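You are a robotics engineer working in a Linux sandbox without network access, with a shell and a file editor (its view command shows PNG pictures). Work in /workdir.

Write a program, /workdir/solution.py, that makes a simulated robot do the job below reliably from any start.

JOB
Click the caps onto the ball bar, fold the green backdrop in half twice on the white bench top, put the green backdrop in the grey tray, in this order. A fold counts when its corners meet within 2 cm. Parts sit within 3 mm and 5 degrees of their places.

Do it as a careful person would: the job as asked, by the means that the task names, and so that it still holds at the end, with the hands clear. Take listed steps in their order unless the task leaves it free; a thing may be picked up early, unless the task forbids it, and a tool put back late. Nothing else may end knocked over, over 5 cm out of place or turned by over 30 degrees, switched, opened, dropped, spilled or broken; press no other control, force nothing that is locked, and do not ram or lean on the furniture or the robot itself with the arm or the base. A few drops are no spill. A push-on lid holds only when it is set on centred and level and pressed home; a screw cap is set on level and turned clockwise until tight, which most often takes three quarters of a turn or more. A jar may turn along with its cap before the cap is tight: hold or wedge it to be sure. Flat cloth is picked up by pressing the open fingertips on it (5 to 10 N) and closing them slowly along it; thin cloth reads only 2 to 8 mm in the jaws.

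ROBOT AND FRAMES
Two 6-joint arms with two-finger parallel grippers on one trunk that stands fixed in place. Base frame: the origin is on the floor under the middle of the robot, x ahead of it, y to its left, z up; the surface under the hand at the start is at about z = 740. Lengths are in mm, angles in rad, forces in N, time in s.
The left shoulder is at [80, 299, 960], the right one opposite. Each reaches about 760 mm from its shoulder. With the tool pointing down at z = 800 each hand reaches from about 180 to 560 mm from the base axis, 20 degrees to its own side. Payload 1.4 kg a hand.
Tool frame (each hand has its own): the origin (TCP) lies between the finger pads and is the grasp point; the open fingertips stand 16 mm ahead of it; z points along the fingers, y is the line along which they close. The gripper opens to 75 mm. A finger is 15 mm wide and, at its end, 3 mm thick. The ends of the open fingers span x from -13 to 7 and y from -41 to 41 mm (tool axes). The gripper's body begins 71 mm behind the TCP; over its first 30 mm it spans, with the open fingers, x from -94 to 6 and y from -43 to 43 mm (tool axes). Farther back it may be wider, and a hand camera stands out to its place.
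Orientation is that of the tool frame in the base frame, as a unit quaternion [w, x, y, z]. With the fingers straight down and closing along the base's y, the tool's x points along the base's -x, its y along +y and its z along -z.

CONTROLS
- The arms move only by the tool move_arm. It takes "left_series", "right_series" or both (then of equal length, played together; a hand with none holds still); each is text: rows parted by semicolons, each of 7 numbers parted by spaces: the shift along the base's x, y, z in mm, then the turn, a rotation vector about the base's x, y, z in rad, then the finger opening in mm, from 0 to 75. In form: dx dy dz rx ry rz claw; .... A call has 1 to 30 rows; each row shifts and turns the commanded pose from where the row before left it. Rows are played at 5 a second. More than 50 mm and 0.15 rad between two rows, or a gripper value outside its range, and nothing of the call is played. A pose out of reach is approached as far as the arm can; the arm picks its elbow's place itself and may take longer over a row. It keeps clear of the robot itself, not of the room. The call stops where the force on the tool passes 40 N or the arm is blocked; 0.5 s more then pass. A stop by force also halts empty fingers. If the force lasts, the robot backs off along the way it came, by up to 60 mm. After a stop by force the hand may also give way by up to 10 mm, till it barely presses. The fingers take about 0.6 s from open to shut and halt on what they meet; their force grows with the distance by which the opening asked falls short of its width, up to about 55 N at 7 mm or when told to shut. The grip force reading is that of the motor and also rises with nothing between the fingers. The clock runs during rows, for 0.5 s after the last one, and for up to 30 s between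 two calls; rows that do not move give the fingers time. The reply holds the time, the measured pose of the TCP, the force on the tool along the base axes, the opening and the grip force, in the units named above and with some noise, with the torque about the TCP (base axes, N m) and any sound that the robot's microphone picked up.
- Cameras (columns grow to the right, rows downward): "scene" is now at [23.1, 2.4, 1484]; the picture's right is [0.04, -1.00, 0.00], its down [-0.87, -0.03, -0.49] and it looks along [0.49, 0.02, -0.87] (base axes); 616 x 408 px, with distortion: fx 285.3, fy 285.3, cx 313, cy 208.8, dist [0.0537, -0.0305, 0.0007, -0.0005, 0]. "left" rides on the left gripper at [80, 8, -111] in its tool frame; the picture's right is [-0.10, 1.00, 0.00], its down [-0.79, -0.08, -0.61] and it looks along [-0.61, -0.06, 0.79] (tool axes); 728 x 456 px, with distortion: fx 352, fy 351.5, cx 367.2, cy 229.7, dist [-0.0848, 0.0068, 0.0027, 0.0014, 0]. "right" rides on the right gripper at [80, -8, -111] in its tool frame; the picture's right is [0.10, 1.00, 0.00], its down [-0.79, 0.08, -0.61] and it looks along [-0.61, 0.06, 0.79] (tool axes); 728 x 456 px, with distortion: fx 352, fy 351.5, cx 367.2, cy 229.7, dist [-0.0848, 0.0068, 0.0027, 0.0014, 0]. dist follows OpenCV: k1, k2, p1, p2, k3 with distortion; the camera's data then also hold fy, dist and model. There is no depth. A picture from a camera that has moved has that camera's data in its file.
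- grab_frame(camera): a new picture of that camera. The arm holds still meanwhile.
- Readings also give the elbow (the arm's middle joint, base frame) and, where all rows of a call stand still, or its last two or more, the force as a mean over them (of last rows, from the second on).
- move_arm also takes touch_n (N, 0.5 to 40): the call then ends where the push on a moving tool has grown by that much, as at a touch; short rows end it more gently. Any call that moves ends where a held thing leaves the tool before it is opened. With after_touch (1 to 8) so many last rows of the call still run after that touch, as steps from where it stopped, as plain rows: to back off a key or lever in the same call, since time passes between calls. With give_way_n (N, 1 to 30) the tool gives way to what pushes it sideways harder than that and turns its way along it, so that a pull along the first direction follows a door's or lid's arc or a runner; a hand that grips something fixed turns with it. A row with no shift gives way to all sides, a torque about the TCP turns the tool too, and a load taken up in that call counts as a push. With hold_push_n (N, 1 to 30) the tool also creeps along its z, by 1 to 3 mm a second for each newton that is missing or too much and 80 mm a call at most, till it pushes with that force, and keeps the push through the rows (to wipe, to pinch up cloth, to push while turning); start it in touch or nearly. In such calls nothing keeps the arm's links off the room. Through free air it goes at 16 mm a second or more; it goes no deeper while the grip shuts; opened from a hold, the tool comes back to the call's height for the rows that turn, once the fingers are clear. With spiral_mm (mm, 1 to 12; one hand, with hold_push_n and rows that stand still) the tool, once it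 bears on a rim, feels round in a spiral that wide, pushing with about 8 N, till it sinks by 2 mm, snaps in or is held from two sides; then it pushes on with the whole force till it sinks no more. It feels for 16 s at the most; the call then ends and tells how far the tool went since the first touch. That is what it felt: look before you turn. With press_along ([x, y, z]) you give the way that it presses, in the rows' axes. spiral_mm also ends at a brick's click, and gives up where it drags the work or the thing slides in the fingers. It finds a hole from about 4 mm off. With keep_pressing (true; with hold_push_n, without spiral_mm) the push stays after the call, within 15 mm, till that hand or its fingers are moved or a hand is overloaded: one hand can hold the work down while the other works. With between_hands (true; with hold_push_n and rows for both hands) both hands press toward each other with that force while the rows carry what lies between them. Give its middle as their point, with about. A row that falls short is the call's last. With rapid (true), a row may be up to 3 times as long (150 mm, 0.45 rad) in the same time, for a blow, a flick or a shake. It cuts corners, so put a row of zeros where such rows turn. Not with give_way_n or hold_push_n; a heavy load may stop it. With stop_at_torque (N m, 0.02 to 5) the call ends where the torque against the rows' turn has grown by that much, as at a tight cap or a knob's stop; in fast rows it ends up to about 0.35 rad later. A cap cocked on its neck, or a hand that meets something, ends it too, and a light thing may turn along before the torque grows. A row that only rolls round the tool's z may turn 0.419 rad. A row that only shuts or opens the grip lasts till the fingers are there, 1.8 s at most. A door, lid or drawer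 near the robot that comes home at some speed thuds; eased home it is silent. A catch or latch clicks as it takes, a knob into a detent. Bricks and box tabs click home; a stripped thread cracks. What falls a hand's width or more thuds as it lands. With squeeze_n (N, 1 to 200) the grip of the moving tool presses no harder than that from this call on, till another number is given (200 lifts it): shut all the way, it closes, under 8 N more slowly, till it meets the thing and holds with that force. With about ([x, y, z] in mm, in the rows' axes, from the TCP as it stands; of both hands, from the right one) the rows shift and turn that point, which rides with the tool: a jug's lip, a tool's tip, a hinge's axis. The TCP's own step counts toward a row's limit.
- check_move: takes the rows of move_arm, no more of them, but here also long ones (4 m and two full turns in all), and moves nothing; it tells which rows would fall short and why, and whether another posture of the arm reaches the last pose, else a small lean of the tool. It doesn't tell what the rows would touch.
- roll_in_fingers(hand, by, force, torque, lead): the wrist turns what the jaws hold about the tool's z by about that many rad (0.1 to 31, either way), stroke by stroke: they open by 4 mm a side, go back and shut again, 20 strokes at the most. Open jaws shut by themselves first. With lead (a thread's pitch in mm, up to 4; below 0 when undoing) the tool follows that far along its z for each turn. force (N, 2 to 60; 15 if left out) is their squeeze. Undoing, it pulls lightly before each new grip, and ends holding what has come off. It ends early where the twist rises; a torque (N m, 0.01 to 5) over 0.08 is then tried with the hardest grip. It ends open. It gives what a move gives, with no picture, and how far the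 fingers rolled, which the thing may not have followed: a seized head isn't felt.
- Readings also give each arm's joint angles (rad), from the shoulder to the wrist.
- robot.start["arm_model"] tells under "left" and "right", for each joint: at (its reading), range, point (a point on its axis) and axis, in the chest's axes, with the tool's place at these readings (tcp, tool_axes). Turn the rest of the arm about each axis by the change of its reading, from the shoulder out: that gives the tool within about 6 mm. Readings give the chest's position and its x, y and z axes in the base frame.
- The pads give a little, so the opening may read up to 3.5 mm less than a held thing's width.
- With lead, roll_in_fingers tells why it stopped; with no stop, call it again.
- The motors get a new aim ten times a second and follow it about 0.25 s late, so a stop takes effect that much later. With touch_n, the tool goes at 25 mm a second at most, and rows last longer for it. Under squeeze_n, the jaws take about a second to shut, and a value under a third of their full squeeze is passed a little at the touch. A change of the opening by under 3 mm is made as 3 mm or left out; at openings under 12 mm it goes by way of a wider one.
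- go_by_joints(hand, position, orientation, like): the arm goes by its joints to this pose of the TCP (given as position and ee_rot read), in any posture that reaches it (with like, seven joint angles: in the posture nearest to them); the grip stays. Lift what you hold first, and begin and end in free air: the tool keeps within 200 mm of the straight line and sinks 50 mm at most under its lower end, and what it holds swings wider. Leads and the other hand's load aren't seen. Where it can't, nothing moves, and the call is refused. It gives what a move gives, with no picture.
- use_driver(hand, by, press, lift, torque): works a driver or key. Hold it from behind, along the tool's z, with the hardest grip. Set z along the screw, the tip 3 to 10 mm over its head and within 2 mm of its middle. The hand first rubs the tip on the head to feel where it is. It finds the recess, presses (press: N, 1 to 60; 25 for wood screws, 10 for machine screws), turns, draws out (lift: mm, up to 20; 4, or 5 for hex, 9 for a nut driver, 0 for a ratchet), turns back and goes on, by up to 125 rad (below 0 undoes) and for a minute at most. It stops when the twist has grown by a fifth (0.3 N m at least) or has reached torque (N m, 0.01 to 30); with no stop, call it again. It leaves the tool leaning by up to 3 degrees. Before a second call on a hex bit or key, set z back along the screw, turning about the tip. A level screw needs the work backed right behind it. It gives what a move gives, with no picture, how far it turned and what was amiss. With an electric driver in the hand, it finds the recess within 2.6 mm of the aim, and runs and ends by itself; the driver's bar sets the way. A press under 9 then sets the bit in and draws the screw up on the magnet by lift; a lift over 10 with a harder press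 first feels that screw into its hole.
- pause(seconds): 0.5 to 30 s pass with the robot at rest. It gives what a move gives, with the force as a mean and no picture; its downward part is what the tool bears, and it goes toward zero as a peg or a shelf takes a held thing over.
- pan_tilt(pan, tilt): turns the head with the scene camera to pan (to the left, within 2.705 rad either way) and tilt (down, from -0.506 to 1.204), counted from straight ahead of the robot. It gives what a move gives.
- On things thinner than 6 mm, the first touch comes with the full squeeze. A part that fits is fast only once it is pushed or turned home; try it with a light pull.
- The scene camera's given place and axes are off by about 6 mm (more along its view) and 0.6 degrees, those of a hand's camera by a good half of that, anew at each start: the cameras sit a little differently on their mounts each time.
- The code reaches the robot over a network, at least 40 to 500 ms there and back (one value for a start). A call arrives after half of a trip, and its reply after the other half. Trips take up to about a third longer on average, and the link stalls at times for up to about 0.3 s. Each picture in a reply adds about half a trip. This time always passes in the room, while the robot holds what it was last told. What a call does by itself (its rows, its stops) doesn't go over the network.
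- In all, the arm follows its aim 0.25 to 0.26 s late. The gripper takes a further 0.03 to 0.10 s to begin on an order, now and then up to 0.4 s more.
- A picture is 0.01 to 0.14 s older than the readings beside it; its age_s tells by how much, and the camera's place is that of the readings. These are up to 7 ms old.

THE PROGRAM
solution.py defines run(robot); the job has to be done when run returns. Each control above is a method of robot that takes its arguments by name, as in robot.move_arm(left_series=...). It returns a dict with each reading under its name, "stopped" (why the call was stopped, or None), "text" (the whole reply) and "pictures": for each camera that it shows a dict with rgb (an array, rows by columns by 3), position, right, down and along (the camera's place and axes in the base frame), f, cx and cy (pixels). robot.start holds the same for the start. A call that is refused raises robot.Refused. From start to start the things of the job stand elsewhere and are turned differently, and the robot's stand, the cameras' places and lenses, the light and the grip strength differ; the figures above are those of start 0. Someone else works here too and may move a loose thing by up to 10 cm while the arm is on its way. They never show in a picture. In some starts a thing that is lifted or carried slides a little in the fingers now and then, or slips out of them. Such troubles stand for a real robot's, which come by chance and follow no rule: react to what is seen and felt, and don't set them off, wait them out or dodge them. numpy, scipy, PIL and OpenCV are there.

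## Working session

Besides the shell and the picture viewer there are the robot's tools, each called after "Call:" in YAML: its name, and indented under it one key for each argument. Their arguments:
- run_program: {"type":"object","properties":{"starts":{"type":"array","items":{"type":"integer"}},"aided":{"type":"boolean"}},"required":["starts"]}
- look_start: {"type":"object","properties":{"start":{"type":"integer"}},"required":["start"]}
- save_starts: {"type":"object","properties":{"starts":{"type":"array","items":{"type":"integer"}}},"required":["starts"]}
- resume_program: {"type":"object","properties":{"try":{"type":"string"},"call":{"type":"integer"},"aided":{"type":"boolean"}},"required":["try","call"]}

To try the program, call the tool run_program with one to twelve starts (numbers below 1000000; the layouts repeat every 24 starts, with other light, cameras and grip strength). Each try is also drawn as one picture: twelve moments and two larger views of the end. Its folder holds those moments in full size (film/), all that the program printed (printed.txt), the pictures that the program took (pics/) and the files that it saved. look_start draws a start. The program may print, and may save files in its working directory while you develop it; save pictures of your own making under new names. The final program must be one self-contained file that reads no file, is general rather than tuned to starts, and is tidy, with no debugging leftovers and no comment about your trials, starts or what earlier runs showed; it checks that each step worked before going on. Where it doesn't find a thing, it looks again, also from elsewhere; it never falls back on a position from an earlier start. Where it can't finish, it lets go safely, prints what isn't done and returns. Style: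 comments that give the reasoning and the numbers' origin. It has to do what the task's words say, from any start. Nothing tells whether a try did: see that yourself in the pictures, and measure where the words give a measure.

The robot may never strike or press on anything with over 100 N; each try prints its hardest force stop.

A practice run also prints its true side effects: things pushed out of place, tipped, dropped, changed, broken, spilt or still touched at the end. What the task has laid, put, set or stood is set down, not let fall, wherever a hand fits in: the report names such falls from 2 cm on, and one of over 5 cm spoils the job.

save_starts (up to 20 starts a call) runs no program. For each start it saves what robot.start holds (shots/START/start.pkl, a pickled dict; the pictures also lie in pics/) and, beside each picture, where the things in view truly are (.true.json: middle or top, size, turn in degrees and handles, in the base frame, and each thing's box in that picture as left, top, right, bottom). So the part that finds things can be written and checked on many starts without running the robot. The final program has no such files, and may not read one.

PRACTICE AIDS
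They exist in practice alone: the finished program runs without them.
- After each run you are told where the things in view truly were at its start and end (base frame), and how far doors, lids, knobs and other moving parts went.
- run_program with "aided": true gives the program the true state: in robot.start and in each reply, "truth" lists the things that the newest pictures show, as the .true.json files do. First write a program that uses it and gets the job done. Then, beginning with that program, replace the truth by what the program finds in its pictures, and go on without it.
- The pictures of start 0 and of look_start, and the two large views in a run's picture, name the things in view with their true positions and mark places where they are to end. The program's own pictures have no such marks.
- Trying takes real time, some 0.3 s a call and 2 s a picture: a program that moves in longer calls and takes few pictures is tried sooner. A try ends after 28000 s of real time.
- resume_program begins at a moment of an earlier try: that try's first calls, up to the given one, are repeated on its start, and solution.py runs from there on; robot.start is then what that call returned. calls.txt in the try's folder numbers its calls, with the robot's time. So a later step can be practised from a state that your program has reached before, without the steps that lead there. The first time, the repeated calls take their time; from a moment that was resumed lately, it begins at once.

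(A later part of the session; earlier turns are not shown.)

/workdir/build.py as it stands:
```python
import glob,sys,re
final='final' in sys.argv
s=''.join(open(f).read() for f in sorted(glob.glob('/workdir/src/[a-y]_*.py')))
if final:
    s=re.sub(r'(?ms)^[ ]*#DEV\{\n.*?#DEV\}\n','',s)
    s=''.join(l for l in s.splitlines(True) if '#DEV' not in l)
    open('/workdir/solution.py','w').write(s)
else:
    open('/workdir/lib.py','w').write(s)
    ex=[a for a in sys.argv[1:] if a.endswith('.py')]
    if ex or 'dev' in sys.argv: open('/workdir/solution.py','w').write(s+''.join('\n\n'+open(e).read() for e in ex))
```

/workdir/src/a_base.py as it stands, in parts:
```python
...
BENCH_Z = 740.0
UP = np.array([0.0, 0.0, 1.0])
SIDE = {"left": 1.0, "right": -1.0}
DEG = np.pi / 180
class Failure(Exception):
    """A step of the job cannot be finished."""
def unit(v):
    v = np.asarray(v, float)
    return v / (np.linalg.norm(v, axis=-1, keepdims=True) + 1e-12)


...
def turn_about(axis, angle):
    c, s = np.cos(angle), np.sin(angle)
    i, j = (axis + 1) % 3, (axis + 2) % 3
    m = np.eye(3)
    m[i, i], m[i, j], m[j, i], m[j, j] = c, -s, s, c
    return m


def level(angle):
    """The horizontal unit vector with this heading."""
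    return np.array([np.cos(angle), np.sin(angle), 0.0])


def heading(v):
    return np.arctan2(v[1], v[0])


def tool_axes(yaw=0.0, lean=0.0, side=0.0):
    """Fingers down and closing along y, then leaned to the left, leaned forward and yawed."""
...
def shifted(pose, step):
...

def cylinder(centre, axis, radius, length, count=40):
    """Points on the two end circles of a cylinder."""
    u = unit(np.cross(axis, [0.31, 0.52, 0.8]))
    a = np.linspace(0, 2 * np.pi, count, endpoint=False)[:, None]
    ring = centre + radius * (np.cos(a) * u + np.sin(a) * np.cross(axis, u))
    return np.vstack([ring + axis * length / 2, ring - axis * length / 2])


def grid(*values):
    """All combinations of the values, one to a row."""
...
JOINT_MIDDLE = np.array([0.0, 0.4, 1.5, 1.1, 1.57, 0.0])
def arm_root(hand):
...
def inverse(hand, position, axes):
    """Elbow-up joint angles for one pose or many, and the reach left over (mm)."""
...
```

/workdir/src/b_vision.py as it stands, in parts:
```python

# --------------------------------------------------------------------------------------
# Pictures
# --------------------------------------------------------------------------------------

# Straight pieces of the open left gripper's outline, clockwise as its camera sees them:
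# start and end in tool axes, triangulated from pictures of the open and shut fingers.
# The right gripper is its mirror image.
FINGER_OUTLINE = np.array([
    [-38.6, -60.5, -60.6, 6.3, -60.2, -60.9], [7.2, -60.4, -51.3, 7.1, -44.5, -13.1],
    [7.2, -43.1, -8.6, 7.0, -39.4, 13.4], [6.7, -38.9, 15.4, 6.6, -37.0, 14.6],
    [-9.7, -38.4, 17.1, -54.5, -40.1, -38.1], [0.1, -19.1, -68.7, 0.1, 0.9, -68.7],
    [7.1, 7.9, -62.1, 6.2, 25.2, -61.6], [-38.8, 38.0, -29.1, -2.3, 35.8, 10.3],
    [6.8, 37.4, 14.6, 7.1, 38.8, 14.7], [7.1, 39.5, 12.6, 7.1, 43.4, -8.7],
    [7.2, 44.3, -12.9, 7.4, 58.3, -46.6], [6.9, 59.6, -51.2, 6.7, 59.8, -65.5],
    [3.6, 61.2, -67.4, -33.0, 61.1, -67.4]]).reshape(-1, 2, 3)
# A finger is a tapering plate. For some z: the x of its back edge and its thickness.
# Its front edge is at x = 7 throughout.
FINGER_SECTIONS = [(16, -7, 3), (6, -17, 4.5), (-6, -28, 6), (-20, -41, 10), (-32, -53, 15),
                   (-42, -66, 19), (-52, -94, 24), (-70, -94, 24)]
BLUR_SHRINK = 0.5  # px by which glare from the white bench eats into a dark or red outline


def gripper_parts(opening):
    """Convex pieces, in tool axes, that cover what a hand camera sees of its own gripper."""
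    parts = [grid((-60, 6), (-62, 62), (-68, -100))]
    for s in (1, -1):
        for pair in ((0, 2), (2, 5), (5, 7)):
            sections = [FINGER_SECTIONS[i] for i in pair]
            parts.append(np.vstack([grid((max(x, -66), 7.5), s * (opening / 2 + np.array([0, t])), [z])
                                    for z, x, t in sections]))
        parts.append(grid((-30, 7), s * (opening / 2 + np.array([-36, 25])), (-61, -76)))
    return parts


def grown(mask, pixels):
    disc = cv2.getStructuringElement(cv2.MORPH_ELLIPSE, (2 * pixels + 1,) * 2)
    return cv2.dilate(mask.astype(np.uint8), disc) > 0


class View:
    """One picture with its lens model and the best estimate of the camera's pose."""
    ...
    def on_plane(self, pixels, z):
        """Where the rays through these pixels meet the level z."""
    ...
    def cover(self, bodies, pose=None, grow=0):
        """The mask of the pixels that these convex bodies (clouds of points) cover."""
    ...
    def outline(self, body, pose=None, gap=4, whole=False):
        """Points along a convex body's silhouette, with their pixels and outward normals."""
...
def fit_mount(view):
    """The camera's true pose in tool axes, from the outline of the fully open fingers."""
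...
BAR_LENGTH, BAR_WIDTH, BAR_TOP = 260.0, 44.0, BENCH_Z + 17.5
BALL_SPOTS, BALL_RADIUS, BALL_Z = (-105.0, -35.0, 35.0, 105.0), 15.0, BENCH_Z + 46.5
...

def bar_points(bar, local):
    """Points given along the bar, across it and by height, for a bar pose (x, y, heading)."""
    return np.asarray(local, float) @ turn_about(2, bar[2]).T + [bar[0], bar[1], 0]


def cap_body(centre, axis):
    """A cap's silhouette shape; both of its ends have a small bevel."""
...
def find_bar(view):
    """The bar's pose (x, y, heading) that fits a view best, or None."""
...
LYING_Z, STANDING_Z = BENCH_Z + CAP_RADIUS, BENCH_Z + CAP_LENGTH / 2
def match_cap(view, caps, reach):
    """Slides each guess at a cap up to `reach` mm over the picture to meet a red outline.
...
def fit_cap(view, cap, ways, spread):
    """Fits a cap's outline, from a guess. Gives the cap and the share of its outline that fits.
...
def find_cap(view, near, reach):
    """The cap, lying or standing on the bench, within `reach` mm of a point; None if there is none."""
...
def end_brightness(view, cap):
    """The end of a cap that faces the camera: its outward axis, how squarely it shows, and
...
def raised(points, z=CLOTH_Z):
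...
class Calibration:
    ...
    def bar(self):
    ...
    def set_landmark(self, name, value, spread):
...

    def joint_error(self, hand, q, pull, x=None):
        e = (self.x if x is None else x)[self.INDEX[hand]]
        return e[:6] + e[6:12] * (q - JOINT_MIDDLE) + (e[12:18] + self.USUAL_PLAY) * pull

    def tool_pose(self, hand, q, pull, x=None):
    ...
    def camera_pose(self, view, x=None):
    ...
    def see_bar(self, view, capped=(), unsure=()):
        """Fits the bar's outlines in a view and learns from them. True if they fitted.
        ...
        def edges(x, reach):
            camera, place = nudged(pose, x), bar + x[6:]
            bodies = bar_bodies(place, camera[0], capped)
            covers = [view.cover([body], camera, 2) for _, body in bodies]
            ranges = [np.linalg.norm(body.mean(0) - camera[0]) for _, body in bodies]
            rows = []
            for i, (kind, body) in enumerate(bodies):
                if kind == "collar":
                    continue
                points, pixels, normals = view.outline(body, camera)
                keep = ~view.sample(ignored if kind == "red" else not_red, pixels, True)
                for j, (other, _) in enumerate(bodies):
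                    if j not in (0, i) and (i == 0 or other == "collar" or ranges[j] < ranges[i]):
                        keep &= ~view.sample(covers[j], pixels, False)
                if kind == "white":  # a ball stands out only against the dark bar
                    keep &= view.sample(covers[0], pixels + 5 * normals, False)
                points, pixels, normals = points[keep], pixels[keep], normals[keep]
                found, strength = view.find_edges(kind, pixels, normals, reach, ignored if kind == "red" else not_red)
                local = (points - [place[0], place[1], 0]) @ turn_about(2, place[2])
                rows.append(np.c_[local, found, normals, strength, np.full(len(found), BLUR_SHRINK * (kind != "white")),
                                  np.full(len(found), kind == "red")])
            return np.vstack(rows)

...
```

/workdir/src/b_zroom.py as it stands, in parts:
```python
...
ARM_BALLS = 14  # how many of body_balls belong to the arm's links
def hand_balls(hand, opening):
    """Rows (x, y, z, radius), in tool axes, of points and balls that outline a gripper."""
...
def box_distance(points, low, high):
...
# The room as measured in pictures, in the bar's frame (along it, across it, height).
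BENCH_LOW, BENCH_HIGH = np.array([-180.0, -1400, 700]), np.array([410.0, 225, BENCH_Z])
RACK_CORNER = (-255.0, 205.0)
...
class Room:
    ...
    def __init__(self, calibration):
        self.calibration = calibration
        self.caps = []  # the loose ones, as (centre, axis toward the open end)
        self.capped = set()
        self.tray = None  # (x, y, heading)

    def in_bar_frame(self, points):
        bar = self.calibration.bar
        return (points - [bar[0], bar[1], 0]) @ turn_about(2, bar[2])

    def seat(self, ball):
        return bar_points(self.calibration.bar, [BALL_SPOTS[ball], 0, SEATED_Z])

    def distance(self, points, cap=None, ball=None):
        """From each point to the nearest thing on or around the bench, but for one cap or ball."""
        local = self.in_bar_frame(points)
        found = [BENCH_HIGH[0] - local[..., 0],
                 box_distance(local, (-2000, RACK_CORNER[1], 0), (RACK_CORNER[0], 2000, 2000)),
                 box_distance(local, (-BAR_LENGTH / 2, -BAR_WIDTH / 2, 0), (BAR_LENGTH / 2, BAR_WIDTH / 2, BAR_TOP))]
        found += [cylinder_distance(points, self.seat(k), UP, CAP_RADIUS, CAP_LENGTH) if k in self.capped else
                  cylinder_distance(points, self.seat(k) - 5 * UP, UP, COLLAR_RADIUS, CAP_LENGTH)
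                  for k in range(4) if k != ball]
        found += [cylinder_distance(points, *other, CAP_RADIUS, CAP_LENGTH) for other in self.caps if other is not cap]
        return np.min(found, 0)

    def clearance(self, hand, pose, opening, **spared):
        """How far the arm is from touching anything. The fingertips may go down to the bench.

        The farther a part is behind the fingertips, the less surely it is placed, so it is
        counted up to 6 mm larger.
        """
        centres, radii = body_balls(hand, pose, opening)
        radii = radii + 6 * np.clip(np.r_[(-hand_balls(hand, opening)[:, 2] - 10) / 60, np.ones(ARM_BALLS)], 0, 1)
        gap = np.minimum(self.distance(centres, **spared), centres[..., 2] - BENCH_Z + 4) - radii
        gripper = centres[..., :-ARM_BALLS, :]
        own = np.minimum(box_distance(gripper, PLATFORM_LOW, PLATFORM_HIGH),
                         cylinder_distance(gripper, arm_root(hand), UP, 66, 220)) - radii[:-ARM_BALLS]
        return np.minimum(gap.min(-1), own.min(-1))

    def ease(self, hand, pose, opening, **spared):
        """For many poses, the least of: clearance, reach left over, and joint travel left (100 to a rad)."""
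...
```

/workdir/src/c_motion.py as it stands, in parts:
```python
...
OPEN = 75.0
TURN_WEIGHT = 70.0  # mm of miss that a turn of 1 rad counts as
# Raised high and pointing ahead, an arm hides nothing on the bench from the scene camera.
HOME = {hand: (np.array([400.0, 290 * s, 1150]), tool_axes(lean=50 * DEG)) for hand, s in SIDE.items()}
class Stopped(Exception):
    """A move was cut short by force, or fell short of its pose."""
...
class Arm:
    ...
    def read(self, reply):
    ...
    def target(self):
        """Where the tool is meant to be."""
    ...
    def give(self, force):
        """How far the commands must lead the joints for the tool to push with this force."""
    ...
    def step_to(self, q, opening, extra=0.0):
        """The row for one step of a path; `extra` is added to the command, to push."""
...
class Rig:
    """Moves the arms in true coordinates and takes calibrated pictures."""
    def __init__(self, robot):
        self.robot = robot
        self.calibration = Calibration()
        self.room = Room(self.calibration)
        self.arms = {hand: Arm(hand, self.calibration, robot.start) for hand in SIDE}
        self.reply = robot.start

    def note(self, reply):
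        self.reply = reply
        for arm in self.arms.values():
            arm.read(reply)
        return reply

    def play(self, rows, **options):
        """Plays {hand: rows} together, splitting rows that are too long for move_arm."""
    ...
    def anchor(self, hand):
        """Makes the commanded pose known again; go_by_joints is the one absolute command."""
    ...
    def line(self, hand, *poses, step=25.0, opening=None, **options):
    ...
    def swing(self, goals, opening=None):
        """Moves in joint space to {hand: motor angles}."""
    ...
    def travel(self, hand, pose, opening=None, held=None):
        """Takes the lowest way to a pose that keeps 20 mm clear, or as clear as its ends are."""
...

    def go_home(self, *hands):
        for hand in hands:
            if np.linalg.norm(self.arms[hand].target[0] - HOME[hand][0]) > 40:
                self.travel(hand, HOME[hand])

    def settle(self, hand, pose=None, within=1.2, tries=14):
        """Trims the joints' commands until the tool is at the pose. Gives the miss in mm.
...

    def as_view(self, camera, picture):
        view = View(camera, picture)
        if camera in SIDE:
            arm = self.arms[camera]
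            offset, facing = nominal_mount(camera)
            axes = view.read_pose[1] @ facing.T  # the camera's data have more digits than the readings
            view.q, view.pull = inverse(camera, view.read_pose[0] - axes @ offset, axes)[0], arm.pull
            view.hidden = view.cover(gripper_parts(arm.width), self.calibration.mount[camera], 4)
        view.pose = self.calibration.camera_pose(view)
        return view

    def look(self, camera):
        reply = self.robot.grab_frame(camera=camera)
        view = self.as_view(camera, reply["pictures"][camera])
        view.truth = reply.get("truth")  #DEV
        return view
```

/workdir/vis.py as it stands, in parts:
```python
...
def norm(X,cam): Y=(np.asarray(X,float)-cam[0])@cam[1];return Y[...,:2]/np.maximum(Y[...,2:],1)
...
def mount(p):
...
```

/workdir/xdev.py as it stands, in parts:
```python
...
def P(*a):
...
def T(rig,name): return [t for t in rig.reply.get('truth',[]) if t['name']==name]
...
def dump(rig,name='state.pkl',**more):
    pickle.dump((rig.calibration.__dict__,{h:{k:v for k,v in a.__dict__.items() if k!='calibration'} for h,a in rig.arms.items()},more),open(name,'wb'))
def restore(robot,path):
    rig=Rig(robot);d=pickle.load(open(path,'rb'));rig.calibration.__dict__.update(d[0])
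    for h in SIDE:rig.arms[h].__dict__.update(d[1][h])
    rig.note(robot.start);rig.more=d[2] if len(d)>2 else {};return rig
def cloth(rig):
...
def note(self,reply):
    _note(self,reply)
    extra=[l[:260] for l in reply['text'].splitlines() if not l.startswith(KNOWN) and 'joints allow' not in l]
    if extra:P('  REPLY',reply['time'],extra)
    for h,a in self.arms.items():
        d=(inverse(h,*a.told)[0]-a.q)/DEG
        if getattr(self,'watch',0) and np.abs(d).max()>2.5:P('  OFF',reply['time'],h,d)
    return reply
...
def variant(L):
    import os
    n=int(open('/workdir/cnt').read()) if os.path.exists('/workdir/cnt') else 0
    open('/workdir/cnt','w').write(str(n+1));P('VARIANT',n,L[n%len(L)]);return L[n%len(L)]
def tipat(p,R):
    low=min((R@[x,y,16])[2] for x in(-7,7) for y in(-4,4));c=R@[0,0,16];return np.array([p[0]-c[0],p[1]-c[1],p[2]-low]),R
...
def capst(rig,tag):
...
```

```bash
cd /workdir; python3 - <<'E'
s=open('/workdir/src/b_zroom.py').read()
s=s.replace('''        self.caps = []  # the loose''','''        self.frame = None  # the bar's pose as first found; the furniture is placed by it
        self.caps = []  # the loose''')
a=s.index('    def in_bar_frame');b=s.index('    def seat(')
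s=s[:a]+'''    def inside_bench(self, points):
        """How far points are inside the bench top's outline."""
        local = in_frame(self.frame, points)[..., :2]
        return np.minimum(local - BENCH_LOW, BENCH_HIGH - local).min(-1)

'''+s[b:]
s=s.replace('''        local = self.in_bar_frame(points)
        found = [BENCH_HIGH[0] - local[..., 0],
                 box_distance(local, (-2000, RACK_CORNER[1], 0), (RACK_CORNER[0], 2000, 2000)),
                 box_distance(local, (-BAR_LENGTH / 2, -BAR_WIDTH / 2, 0), (BAR_LENGTH / 2, BAR_WIDTH / 2, BAR_TOP))]
''','''        local, slab = in_frame(self.frame, points), np.array([BAR_LENGTH / 2, BAR_WIDTH / 2, BAR_TOP])
        found = [BENCH_HIGH[0] - local[..., 0],  # the wall behind the bench
                 box_distance(local, (-2000, RACK_CORNER[1], 0), (RACK_CORNER[0], 2000, 2000)),
                 box_distance(in_frame(self.calibration.bar, points), -slab, slab)]
''')
s=s.replace("BENCH_LOW, BENCH_HIGH = np.array([-180.0, -1400, 700]), np.array([410.0, 225, BENCH_Z])","BENCH_LOW, BENCH_HIGH = np.array([-180.0, -780]), np.array([410.0, 225])  # the part used for the job")
s=s.replace('''        gap = np.minimum(self.distance(centres, **spared), centres[..., 2] - BENCH_Z + 4) - radii
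''','''        tips = np.r_[hand_balls(hand, opening)[:, 2] > 0, np.zeros(ARM_BALLS, bool)]
        height = centres[..., 2] - BENCH_Z
        gap = np.minimum(self.distance(centres, **spared), np.where(tips & (height > 1.5), height + 10, height)) - radii
''')
open('/workdir/src/b_zroom.py','w').write(s)
s=open('/workdir/src/b_vision.py').read()
s=s.replace('''def bar_points(bar, local):
    """Points given along the bar, across it and by height, for a bar pose (x, y, heading)."""
    return np.asarray(local, float) @ turn_about(2, bar[2]).T + [bar[0], bar[1], 0]


''','').replace('bar_points(','from_frame(')
s=s.replace("local = (points - [place[0], place[1], 0]) @ turn_about(2, place[2])","local = in_frame(place, points)")
s=s.replace('''    def joint_error(''','''    def loosen(self, name, spread):
        """Allows for a landmark having been pushed about."""
        i = self.INDEX[name]
        self.cov[i, i] += np.square(spread)

    def joint_error(''')
open('/workdir/src/b_vision.py','w').write(s)
s=open('/workdir/src/a_base.py').read()
s=s.replace('''def cylinder(centre''','''def from_frame(frame, local):
    """Points given along, across and by height in a frame (x, y, heading) on the floor."""
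    return np.asarray(local, float) @ turn_about(2, frame[2]).T + [frame[0], frame[1], 0]


def in_frame(frame, points):
    return (points - np.array([frame[0], frame[1], 0])) @ turn_about(2, frame[2])


def cylinder(centre''')
open('/workdir/src/a_base.py','w').write(s)
s=open('/workdir/src/b_zroom.py').read().replace('bar_points(','from_frame(');open('/workdir/src/b_zroom.py','w').write(s)
s=open('/workdir/src/c_motion.py').read()
s=s.replace('''        self.reply = robot.start

    def note(self, reply):
        self.reply = reply
''','''        self.reply = robot.start
        self.clicks = 0

    def note(self, reply):
        self.reply = reply
        self.clicks += "snap" in reply["text"] or "click" in reply["text"]
''')
s=s.replace('''        reply = self.robot.grab_frame(camera=camera)
''','''        reply = self.robot.grab_frame(camera=camera)
        self.clicks += "snap" in reply["text"] or "click" in reply["text"]
''')
s=s.replace('''    def go_home(self''','''    def back_off(self, hand):
        """Lifts a hand clear of whatever stopped it."""
        for height in (25, 50):
            try:
                self.anchor(hand)
                self.line(hand, shifted(self.arms[hand].target, height * UP - 0.3 * height * level(heading(self.arms[hand].target[0] - arm_root(hand)))))
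            except Stopped:
                continue

    def go_home(self''')
s+='''

# --------------------------------------------------------------------------------------
# Looking round
# --------------------------------------------------------------------------------------

def viewpoints(rig, hand, target, ranges):
    """Comfortable poses from which a hand's camera sees a point past its fingers, and the camera's places."""
    turns = grid(np.arange(-120, 121, 20), np.arange(-30, 61, 15), (-30, 0, 30)) * DEG
    axes = np.array([tool_axes(*row) for row in turns])[:, None]
    sights = np.array([reach * unit([-0.36, across, 1]) for reach in ranges for across in (-0.35, 0, 0.35)])
    eyes = (target - (axes @ sights[..., None])[..., 0]).reshape(-1, 3)
    axes = np.repeat(axes, len(sights), 1).reshape(-1, 3, 3)
    positions = eyes - axes @ rig.calibration.mount[hand][0]
    good = (rig.room.ease(hand, (positions, axes), OPEN) > 14) & (positions[:, 2] > BENCH_Z + 100)
    return (positions[good], axes[good]), eyes[good]


def track_bar(rig, view, unsure=()):
    """Learns from the bar in a view. If it is not where it was, finds it anew. True if it was seen."""
    calibration, capped = rig.calibration, rig.room.capped
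    if calibration.see_bar(view, capped, unsure):
        return True
    found = find_bar(view)
    if found is None:
        return False
    state, cov = calibration.x.copy(), calibration.cov.copy()
    calibration.set_landmark("bar", found, [12, 12, 3 * DEG])
    if calibration.see_bar(view, capped, unsure):
        return True
    calibration.x, calibration.cov = state, cov
    return False


def calibrate(rig, hand, target, learn, count, ranges, turns=np.inf):
    """Pictures a landmark from postures as unlike each other as can be; `learn` takes each view."""
    (positions, axes), _ = viewpoints(rig, hand, target, ranges)
    angles = rig.arms[hand].angles((positions, axes))
    novelty = np.where(np.abs(angles - JOINT_MIDDLE).max(1) < turns, 9 - np.linalg.norm(angles - JOINT_MIDDLE, axis=1), 0)
    used = 0
    for _ in range(2 * count):
        if used == count or not novelty.any():
            break
        k = novelty.argmax()
        novelty = np.minimum(novelty, np.linalg.norm(angles - angles[k], axis=1))
        try:
            rig.travel(hand, (positions[k], axes[k]), OPEN)
        except Stopped:
            rig.anchor(hand)
            continue
        used += bool(learn(rig.look(hand)))
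    if used < count / 2:
        raise Failure(f"the {hand} arm could not be calibrated")


def get_bearings(rig):
    """Fits the hand cameras' mounts, finds the bar and calibrates the left arm on it."""
    calibration = rig.calibration
    for hand in SIDE:
        calibration.mount[hand] = fit_mount(View(hand, rig.robot.start["pictures"][hand]))[0]
    rig.swing({hand: rig.arms[hand].angles(HOME[hand]) for hand in SIDE})  # straight up, into free air
    for pan, tilt in HEAD_TURNS:
        rig.note(rig.robot.pan_tilt(pan=pan, tilt=tilt))
        view = rig.look("scene")
        found = find_bar(view)
        if found is not None:
            calibration.set_landmark("bar", found, [15, 15, 3 * DEG])
            if calibration.see_bar(view):
                break
    else:
        raise Failure("the ball bar was not found")
    rig.room.frame = calibration.bar.copy()
    calibrate(rig, "left", raised(calibration.bar, BAR_TOP), lambda view: track_bar(rig, view), 7, (290, 360), 1.3)
    rig.room.frame = calibration.bar.copy()
'''
s=s.replace('''# Raised high''','''HEAD_TURNS = [(0.15, 1.03), (0.5, 0.95), (-0.2, 0.95)]  # (pan, tilt); the first shows all of the job
# Raised high''')
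open('/workdir/src/c_motion.py','w').write(s)
E
cat > src/d_caps.py <<'E'


# --------------------------------------------------------------------------------------
# The caps. They lie on their sides and must go onto the balls open end down, so the hand
# takes each one leaning some 45 degrees along it, and sets it on leaning the other way.
# A cap that lies wrong for that is first laid down somewhere better.
# --------------------------------------------------------------------------------------

CAP_HAND = "left"
CAP_OPENING = 58.0  # 10 mm free on either side of a cap
CAP_WIDTHS = (32.0, 39.5)  # what the jaws read with a cap in them
OVER_BALL = 58.0  # the cap's rim is then 14 mm above the ball
# A grip is a cap's centre and axis in tool axes. It is made from the angle between the
# cap's axis and the fingers, how far behind the cap's middle the pads take it, and how
# far toward the fingertips.
GRIP_ROWS = grid(np.arange(-180, 180, 5) * DEG, (-16, 0, 8, 16), (1, 5, 10))
GRIP_AXES = np.c_[np.sin(GRIP_ROWS[:, 0]), 0 * GRIP_ROWS[:, 0], np.cos(GRIP_ROWS[:, 0])]
GRIP_CENTRES = np.c_[0 * GRIP_ROWS[:, :2], GRIP_ROWS[:, 2]] + GRIP_ROWS[:, 1:2] * GRIP_AXES
GRIP_COST = 0.08 * np.abs(GRIP_ROWS[:, 1] - 4) + 0.2 * GRIP_ROWS[:, 2]  # deep and central grips hold best
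UPRIGHT_SPINS = np.arange(0, 360, 7.5) * DEG
LYING_SPINS = np.r_[-20:21:5, 160:201:5] * DEG  # 0 and 180 degrees have the jaws level


def grips(rows):
    return GRIP_CENTRES[rows], GRIP_AXES[rows]


def holding_poses(grip, place):
    """Tool poses that put a cap, in this grip or these grips, at a place; one for each spin about its axis."""
    (held_centre, held_axis), (centre, axis) = grip, place
    upright = abs(axis[2]) > 0.7
    spins = (UPRIGHT_SPINS if upright else LYING_SPINS)[:, None]
    level_jaws = unit(np.cross(level(0) if upright else UP, axis))
    jaws = np.cos(spins) * level_jaws + np.sin(spins) * np.cross(axis, level_jaws)
    outer = np.stack([np.cross(jaws, axis), jaws, 0 * jaws + axis], -1)
    across = unit(np.cross([0, 1.0, 0], held_axis))
    inner = np.stack([across, np.cross(held_axis, across), held_axis], -2)
    axes = outer @ inner[..., None, :, :]
    return centre - (axes @ held_centre[..., None, :, None])[..., 0], axes


def holding_pose(grip, place, spin):
    positions, axes = holding_poses(grip, place)
    return positions[spin], axes[spin]


def way_out(axes):
    """The most upward direction in which the open jaws slide off a cap."""
    jaws = axes[..., 1]
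    return unit(UP - jaws * jaws[..., 2:])


def rate_holding(room, grip, place, **spared):
    """Rates holding_poses by their ease there and 60 mm above; 12 mm is as good as any more."""
    position, axes = holding_poses(grip, place)
    rating = np.minimum(room.ease(CAP_HAND, (position, axes), CAP_OPENING, **spared), 12)
    some = rating > 0
    above = position[some] + 60 * way_out(axes[some]), axes[some]
    rating[some] = np.minimum(rating[some], room.ease(CAP_HAND, above, CAP_OPENING, **spared))
    # Of equals, level jaws close without rolling the cap, and a wrist near its middle is stiffest.
    twist = np.abs(inverse(CAP_HAND, position, axes)[0][..., 4:] - JOINT_MIDDLE[4:]).max(-1)
    return rating - 2 * np.abs(axes[..., 2, 1]) - 0.3 * twist


def rate_balls(room, grip):
    """{free ball: ratings for setting a cap on it in this grip}"""
    return {k: rate_holding(room, grip, (room.seat(k), -UP), ball=k) for k in range(4) if k not in room.capped}


def rate_grips_for_balls(room):
    """For each grip, how well it suits the best free ball. The pads must hold the cap's upper half."""
    rating = np.full(len(GRIP_ROWS), -9.0)
    rows = (np.abs(GRIP_ROWS[:, 0]) < 66 * DEG) & (GRIP_ROWS[:, 1] >= 0)
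    rating[rows] = np.max([r.max(1) for r in rate_balls(room, grips(rows)).values()], 0)
    return rating


def perched_on(room, cap):
    """The free ball that a cap rests on, if any."""
    return next((k for k in range(4) if np.linalg.norm((cap[0] - room.seat(k))[:2]) < 12), None)


def find_perched(view, room, ball):
    """A cap that rests on a ball, as high as the rim lets it or lower; None if there is none."""
    cap, contrast = match_cap(view, [(room.seat(ball) + h * UP, -UP) for h in range(0, 40, 4)], 3)
    return cap if contrast > 0.55 else None


def survey_caps(rig):
    """Lists the loose caps from the scene camera, turning the head if some are missing."""
    room = rig.room
    rig.go_home(*SIDE)
    for pan, tilt in HEAD_TURNS:
        rig.turn_head(pan, tilt)
        view = rig.look("scene")
        track_bar(rig, view)
        room.caps = [cap for cap in (find_perched(view, room, k) for k in range(4) if k not in room.capped) if cap]
        known = room.caps + [(room.seat(k), UP) for k in room.capped]
        view.hidden = view.cover([cap_body(*cap) for cap in known], grow=2)
        left = view.red & ~view.hidden
        while left.any():
            _, labels, stats, middles = cv2.connectedComponentsWithStats(left.astype(np.uint8))
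            k = 1 + stats[1:, cv2.CC_STAT_AREA].argmax()
            if stats[k, cv2.CC_STAT_AREA] < 20:  # the farthest caps cover about 100 px
                break
            near = view.on_plane(middles[k], LYING_Z)
            cap = find_cap(view, near, 36) if room.inside_bench(near) > -5 else None
            found = labels == k if cap is None else view.cover([cap_body(*cap)], grow=2)
            if cap is not None:
                room.caps.append(cap)
                view.hidden |= found
            left &= ~(found if (left & found).any() else labels == k)
        if len(room.caps) + len(room.capped) >= 4:
            return


def cap_view(rig):
    """A picture from the hand that also refreshes the calibration, with seated caps masked out."""
    room = rig.room
    view = rig.look(CAP_HAND)
    rig.calibration.see_bar(view, room.capped, [k for k in (perched_on(room, cap) for cap in room.caps) if k is not None])
    view.pose = rig.calibration.camera_pose(view)  # what counts is the cap's place as the arm reckons it
    return view


def find_again(view, room, cap, reach):
    """The same cap in a new view, with its open end kept; None if it has gone."""
    ball = perched_on(room, cap)
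    seen = find_cap(view, cap[0], reach) if ball is None else find_perched(view, room, ball)
    if seen is None:
        return None
    if ball is not None:
        return fit_cap(view, seen, np.eye(6)[:5], [3, 3, 5, 0.15, 0.15])[0]
    return seen[0], seen[1] * (1 if seen[1] @ cap[1] >= 0 else -1)


def inspect_cap(rig, cap):
    """Looks at a cap's end from close by. Gives the cap with its axis toward the open end, or None."""
    room, arm = rig.room, rig.arms[CAP_HAND]
    (positions, axes), eyes = viewpoints(rig, CAP_HAND, cap[0], (220, 300))
    sights = eyes - cap[0]
    free = np.min([room.distance(cap[0] + t * unit(sights), cap=cap, ball=perched_on(room, cap)) for t in (30, 50, 75)], 0)
    merit = np.minimum(np.abs(unit(sights) @ cap[1]), 0.72) - np.linalg.norm(sights, axis=1) / 2000 - (free < 18) \
        - 0.05 * np.linalg.norm(arm.angles((positions, axes)) - JOINT_MIDDLE, axis=1)
    vote, seen = 0.0, None
    for _ in range(3):
        k = merit.argmax()
        merit -= np.linalg.norm(eyes - eyes[k], axis=1) < 80  # a second look is from elsewhere
        rig.travel(CAP_HAND, (positions[k], axes[k]), CAP_OPENING)
        view = cap_view(rig)
        again = find_again(view, room, seen or cap, 30)
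        if again is None:
            continue
        seen = again
        outward, squareness, brightness = end_brightness(view, seen)
        # Seen at 0.45 or more squarely, closed ends measure over 0.9 and open ones under 0.8.
        vote += (outward @ seen[1]) * np.clip(0.85 - brightness, -0.12, 0.2) * np.clip(squareness - 0.25, 0, 0.3) / 0.3
        P("  inspect", seen, view.cap_fit if hasattr(view, "cap_fit") else 0, squareness, brightness, vote)  #DEV
        if abs(vote) > 0.08:
            break
    return seen and (seen[0], seen[1] * (1 if vote >= 0 else -1))


def holds_cap(rig):
    arm = rig.arms[CAP_HAND]
    return arm.opening == 0 and CAP_WIDTHS[0] < arm.width < CAP_WIDTHS[1]


def take_cap(rig, cap):
    """Picks a cap up, if possible in a grip that suits a free ball. Gives the grip, or None."""
    room, arm = rig.room, rig.arms[CAP_HAND]
    picks = rate_holding(room, (GRIP_CENTRES, GRIP_AXES), cap, cap=cap, ball=perched_on(room, cap))
    direct = np.minimum(picks.max(1), rate_grips_for_balls(room))
    # For laying the cap down again, fingers square to it leave the most choice.
    rating = direct if direct.max() > 6 else picks.max(1) - 2 * np.abs(GRIP_AXES[:, 2])
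    row = (rating - GRIP_COST).argmax()
    grip, spin = grips(row), picks[row].argmax()
    P("  take", GRIP_ROWS[row] / [DEG, 1, 1], "direct", direct.max(), "pick", picks[row].max(), picks.max())  #DEV
    if picks[row].max() < 2.5:
        return roll_cap_nearer(rig, cap)
    pose = holding_pose(grip, cap, spin)
    out = way_out(pose[1])
    rig.travel(CAP_HAND, shifted(pose, 60 * out), CAP_OPENING)
    rig.line(CAP_HAND, shifted(pose, 45 * out), step=8)
    seen = find_again(cap_view(rig), room, cap, 15)
    P("  above", seen and seen[0] - cap[0], seen and seen[1] @ cap[1])  #DEV
    if seen is None or np.linalg.norm(seen[0] - cap[0]) > 14 or seen[1] @ cap[1] < np.cos(12 * DEG):
        return None
    pose = holding_pose(grip, seen, spin)
    for height in (30, 6):
        rig.line(CAP_HAND, shifted(pose, height * out), step=6)
        rig.settle(CAP_HAND, shifted(pose, height * out), within=2.5)
    rig.line(CAP_HAND, pose, step=3)
    capst(rig, "  at")  #DEV
    rig.grip({CAP_HAND: 0}, rows=1)
    if not holds_cap(rig):
        rig.grip({CAP_HAND: CAP_OPENING}, rows=1)
    else:
        room.caps = [other for other in room.caps if other is not cap]
    rig.line(CAP_HAND, shifted(arm.target, 12 * out), shifted(pose, 60 * out), step=10)
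    return grip if holds_cap(rig) else None


def roll_cap_nearer(rig, cap):
    return None


def see_grip(rig, view, grip):
    """The grip as a picture shows it. Between the pads, a cap can slide two ways and turn one."""
    position, axes = rig.calibration.tool_pose(CAP_HAND, view.q, view.pull)
    ways = [np.r_[axes[:, 0], 0, 0, 0], np.r_[axes[:, 1], 0, 0, 0], np.r_[axes[:, 2], 0, 0, 0], np.r_[0, 0, 0, axes[:, 1]]]
    (centre, axis), share = fit_cap(view, (position + axes @ grip[0], axes @ grip[1]), ways, [4, 0.7, 4, 4 * DEG])
    outward, squareness, brightness = end_brightness(view, (centre, axis))
    seen = (centre - position) @ axes, axis @ axes
    P("  grip", seen[0] - grip[0], (np.arctan2(seen[1][0], seen[1][2]) - np.arctan2(grip[1][0], grip[1][2])) / DEG, share, squareness, brightness)  #DEV
    if share < 0.35:
        return grip
    if squareness > 0.7 and brightness < 0.7:  # plainly the open end
        return seen[0], outward @ axes
    return seen


def lay_cap_down(rig, grip):
    """Lays the held cap on the nearest free spot from which it can be taken straight to a ball."""
    room, arm = rig.room, rig.arms[CAP_HAND]
    suits = rate_grips_for_balls(room)
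    rows = (suits > min(8, suits.max() - 1)) & (np.abs(GRIP_ROWS[:, 0]) > 38 * DEG) & (GRIP_ROWS[:, 1] == 8) & (GRIP_ROWS[:, 2] < 6)
    spots = from_frame(room.frame, grid(np.arange(-120, 200, 40), (150, 115, 80, -100, -150, -210), [LYING_Z]))
    spots = spots[room.distance(spots) > 48]
    on_cloth = in_frame(room.frame, spots)[:, 1] < 0
    best = (0, None, None)
    for spot in spots[np.argsort(np.linalg.norm(spots - arm.pose[0], axis=1) + 400 * on_cloth)]:
        for angle in np.arange(0, 360, 22.5) * DEG:
            place = spot, level(angle)
            rating = rate_holding(room, grip, place)
            if rating.max() > best[0]:
                onward = np.minimum(rate_holding(room, grips(rows), place).max(1), suits[rows]).max(initial=0)
                merit = min(rating.max(), max(onward, 3))
                best = max(best, (merit, place, rating.argmax()), key=lambda choice: choice[0])
        if best[0] > 10:
            break
    P("  lay", best)  #DEV
    if best[1] is None:
        raise Stopped("there is no room to lay the cap down")
    pose = holding_pose(grip, *best[1:])
    out = way_out(pose[1])
    rig.travel(CAP_HAND, shifted(pose, 60 * out), held=grip[0])
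    rig.line(CAP_HAND, shifted(pose, 20 * out), shifted(pose, -2 * out), step=6)
    rig.grip({CAP_HAND: CAP_OPENING}, rows=1)
    capst(rig, "  laid")  #DEV
    rig.line(CAP_HAND, shifted(pose, 60 * out), step=8)
    room.caps.append(best[1])


def press_home(rig, pose):
    """Lowers the held cap over a ball and pushes ever harder until it clicks. True if it did."""
    arm, clicks = rig.arms[CAP_HAND], rig.clicks
    rig.line(CAP_HAND, shifted(pose, 22 * UP), step=4)
    capst(rig, "  half")  #DEV
    if arm.pose[0][2] > pose[0][2] + 36:  # the rim stands on the ball
        return False
    rig.line(CAP_HAND, pose, step=4)
    for force in (8, 14, 19, 24, 29, 34):  # caps click at about 18 N
        rig.play({CAP_HAND: [arm.step_to(arm.goal, 0, arm.give(-force * UP))] + [np.zeros(7)]})
        capst(rig, "  F%d" % force)  #DEV
        if (rig.clicks > clicks and force >= 24) or arm.pose[0][2] < pose[0][2] - 14:
            break
    rig.play({CAP_HAND: [arm.step_to(arm.goal, 0, arm.give(-share * force * UP)) for share in (0.6, 0.3, 0)]})
    return rig.clicks > clicks


def click_cap(rig, grip, ball, spin):
    """Sets the held cap on a ball. If it will not click, it is lifted off again."""
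    room = rig.room
    pose = holding_pose(grip, (room.seat(ball), -UP), spin)
    rig.travel(CAP_HAND, shifted(pose, (OVER_BALL + 10) * UP), held=grip[0])
    for _ in range(3):
        view = rig.look(CAP_HAND)
        seen = track_bar(rig, view)
        view.pose = rig.calibration.camera_pose(view)
        grip = see_grip(rig, view, grip)
        before, pose = pose, holding_pose(grip, (room.seat(ball), -UP), spin)
        P("  over", ball, seen, getattr(view, "bar_fit", 0), pose[0] - before[0])  #DEV
        if np.linalg.norm(pose[0] - before[0]) > 25 or rate_balls(room, grip)[ball][spin] < 0 or not holds_cap(rig):
            return grip  # the bar or the cap has moved: plan again
        rig.line(CAP_HAND, shifted(pose, OVER_BALL * UP), step=6)
        rig.settle(CAP_HAND, shifted(pose, OVER_BALL * UP), within=1.8)
        capst(rig, "  over")  #DEV
        clicked = press_home(rig, pose)
        rig.calibration.loosen("bar", [2, 2, 1 * DEG])
        if clicked:
            room.capped.add(ball)
            rig.grip({CAP_HAND: CAP_OPENING}, rows=1)
        rig.line(CAP_HAND, shifted(pose, (OVER_BALL + 10) * UP), step=8)
        if clicked:
            return None
    lay_cap_down(rig, grip)


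def click_caps(rig):
    room, grip, tried = rig.room, None, []
    for _ in range(40):
        try:
            if holds_cap(rig):
                grip = see_grip(rig, cap_view(rig), grip)
                ratings = rate_balls(room, grip)
                # The end balls suit the fewest grips, so they are served when the chance comes.
                ball = max(ratings, key=lambda k: min(ratings[k].max(), 9) + 0.01 * abs(BALL_SPOTS[k]))
                if ratings[ball].max() > 3:
                    grip = click_cap(rig, grip, ball, ratings[ball].argmax())
                else:
                    lay_cap_down(rig, grip)
                continue
            survey_caps(rig)
            P("survey", rig.reply["time"], room.capped, [c[0].round().tolist() for c in room.caps], rig.calibration.bar)  #DEV
            if len(room.capped) == 4:
                return
            if not room.caps:
                raise Failure("a cap is missing")
            # Near caps first, as they are in the way of the far ones; those that gave trouble last.
            cap = min(room.caps, key=lambda c: np.linalg.norm(c[0] - arm_root(CAP_HAND))
                      + 200 * sum(np.linalg.norm(c[0] - spot) < 20 for spot in tried))
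            tried.append(cap[0])
            seen = inspect_cap(rig, cap)
            if seen is not None:
                room.caps = [seen if other is cap else other for other in room.caps]
                grip = take_cap(rig, seen)
        except Stopped as stop:
            P("STOPPED", stop)  #DEV
            rig.back_off(CAP_HAND)
    raise Failure("not all caps would click on")
E
python3 - <<'E'
s=open('/workdir/src/c_motion.py').read()
s=s.replace('''    def as_view(self''','''    def turn_head(self, pan, tilt):
        if self.head != (pan, tilt):
            self.head = pan, tilt
            self.note(self.robot.pan_tilt(pan=pan, tilt=tilt))

    def as_view(self''').replace("        self.clicks = 0\n","        self.clicks = 0\n        self.head = None\n").replace("rig.note(rig.robot.pan_tilt(pan=pan, tilt=tilt))","rig.turn_head(pan, tilt)")
open('/workdir/src/c_motion.py','w').write(s)
s=open('/workdir/xdev.py').read()
s=s.replace("open(name,'wb'))\n","open(name,'wb'));pickle.dump({k:v for k,v in rig.room.__dict__.items() if k!='calibration'},open(name+'.room','wb'))\n")
s=s.replace("    rig.note(robot.start);rig.more","    import os\n    rig.room.frame=rig.calibration.bar.copy()\n    if os.path.exists(path+'.room'):rig.room.__dict__.update(pickle.load(open(path+'.room','rb')))\n    rig.note(robot.start);rig.more")
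s=s.replace("if extra:P(","if extra and extra!=['taken']:P(")
open('/workdir/xdev.py','w').write(s)
E
cat > x39.py <<'E'
def run(robot):
    rig=Rig(robot);cal=rig.calibration
    get_bearings(rig);P('cal',rig.reply['time'],cal.bar,T(rig,'ball bar'),cal.x[:6]/DEG);dump(rig,'cal.pkl')
    try:click_caps(rig)
    except Failure as e:P('FAIL',e)
    dump(rig)
E
python3 build.py xdev.py x39.py
```

```text
(no output)
```

Call:
run_program:
  starts: [0]
  aided: true

```text
start 0: the program ran to its end; ended at 416 s after 243 calls; force stops 0; side effects: none; picture: runs/079_start0/film.png
truly, at the start (base frame, mm): sphere cap middle [653.0, 451.0, 759.0], turned -31.0 degrees; sphere cap middle [361.0, 394.0, 759.0], turned 169.0 degrees; sphere cap middle [281.0, 362.0, 759.0], turned -144.0 degrees; sphere cap middle [476.0, 379.0, 759.0], turned 149.0 degrees; green backdrop middle [440.0, 44.0, 741.0], its own corners [[278.0, 225.0, 741.0], [296.0, -154.0, 741.0], [604.0, -137.0, 741.0], [582.0, 241.0, 742.0]], 98% lying open; white bench top top [498.0, -295.0, 740.0], turned -90.0 degrees; tray top [412.0, -342.0, 744.0], turned -90.0 degrees; ball bar middle [383.0, 290.0, 771.0], turned -90.0 degrees; grey tray middle [412.0, -342.0, 752.0], turned -90.0 degrees
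truly, at the end (base frame, mm): sphere cap middle [418.0, 290.0, 783.0], turned -99.0 degrees; sphere cap middle [278.0, 290.0, 783.0], turned -73.0 degrees; sphere cap middle [348.0, 290.0, 783.0], turned -70.0 degrees; sphere cap middle [488.0, 290.0, 783.0], turned -83.0 degrees; green backdrop middle [440.0, 44.0, 741.0], its own corners [[278.0, 225.0, 741.0], [296.0, -154.0, 741.0], [604.0, -137.0, 741.0], [582.0, 241.0, 742.0]], 98% lying open; white bench top top [498.0, -295.0, 740.0], turned -90.0 degrees; tray top [412.0, -342.0, 744.0], turned -90.0 degrees; ball bar middle [383.0, 290.0, 771.0], turned -90.0 degrees; grey tray middle [412.0, -342.0, 752.0], turned -90.0 degrees
```

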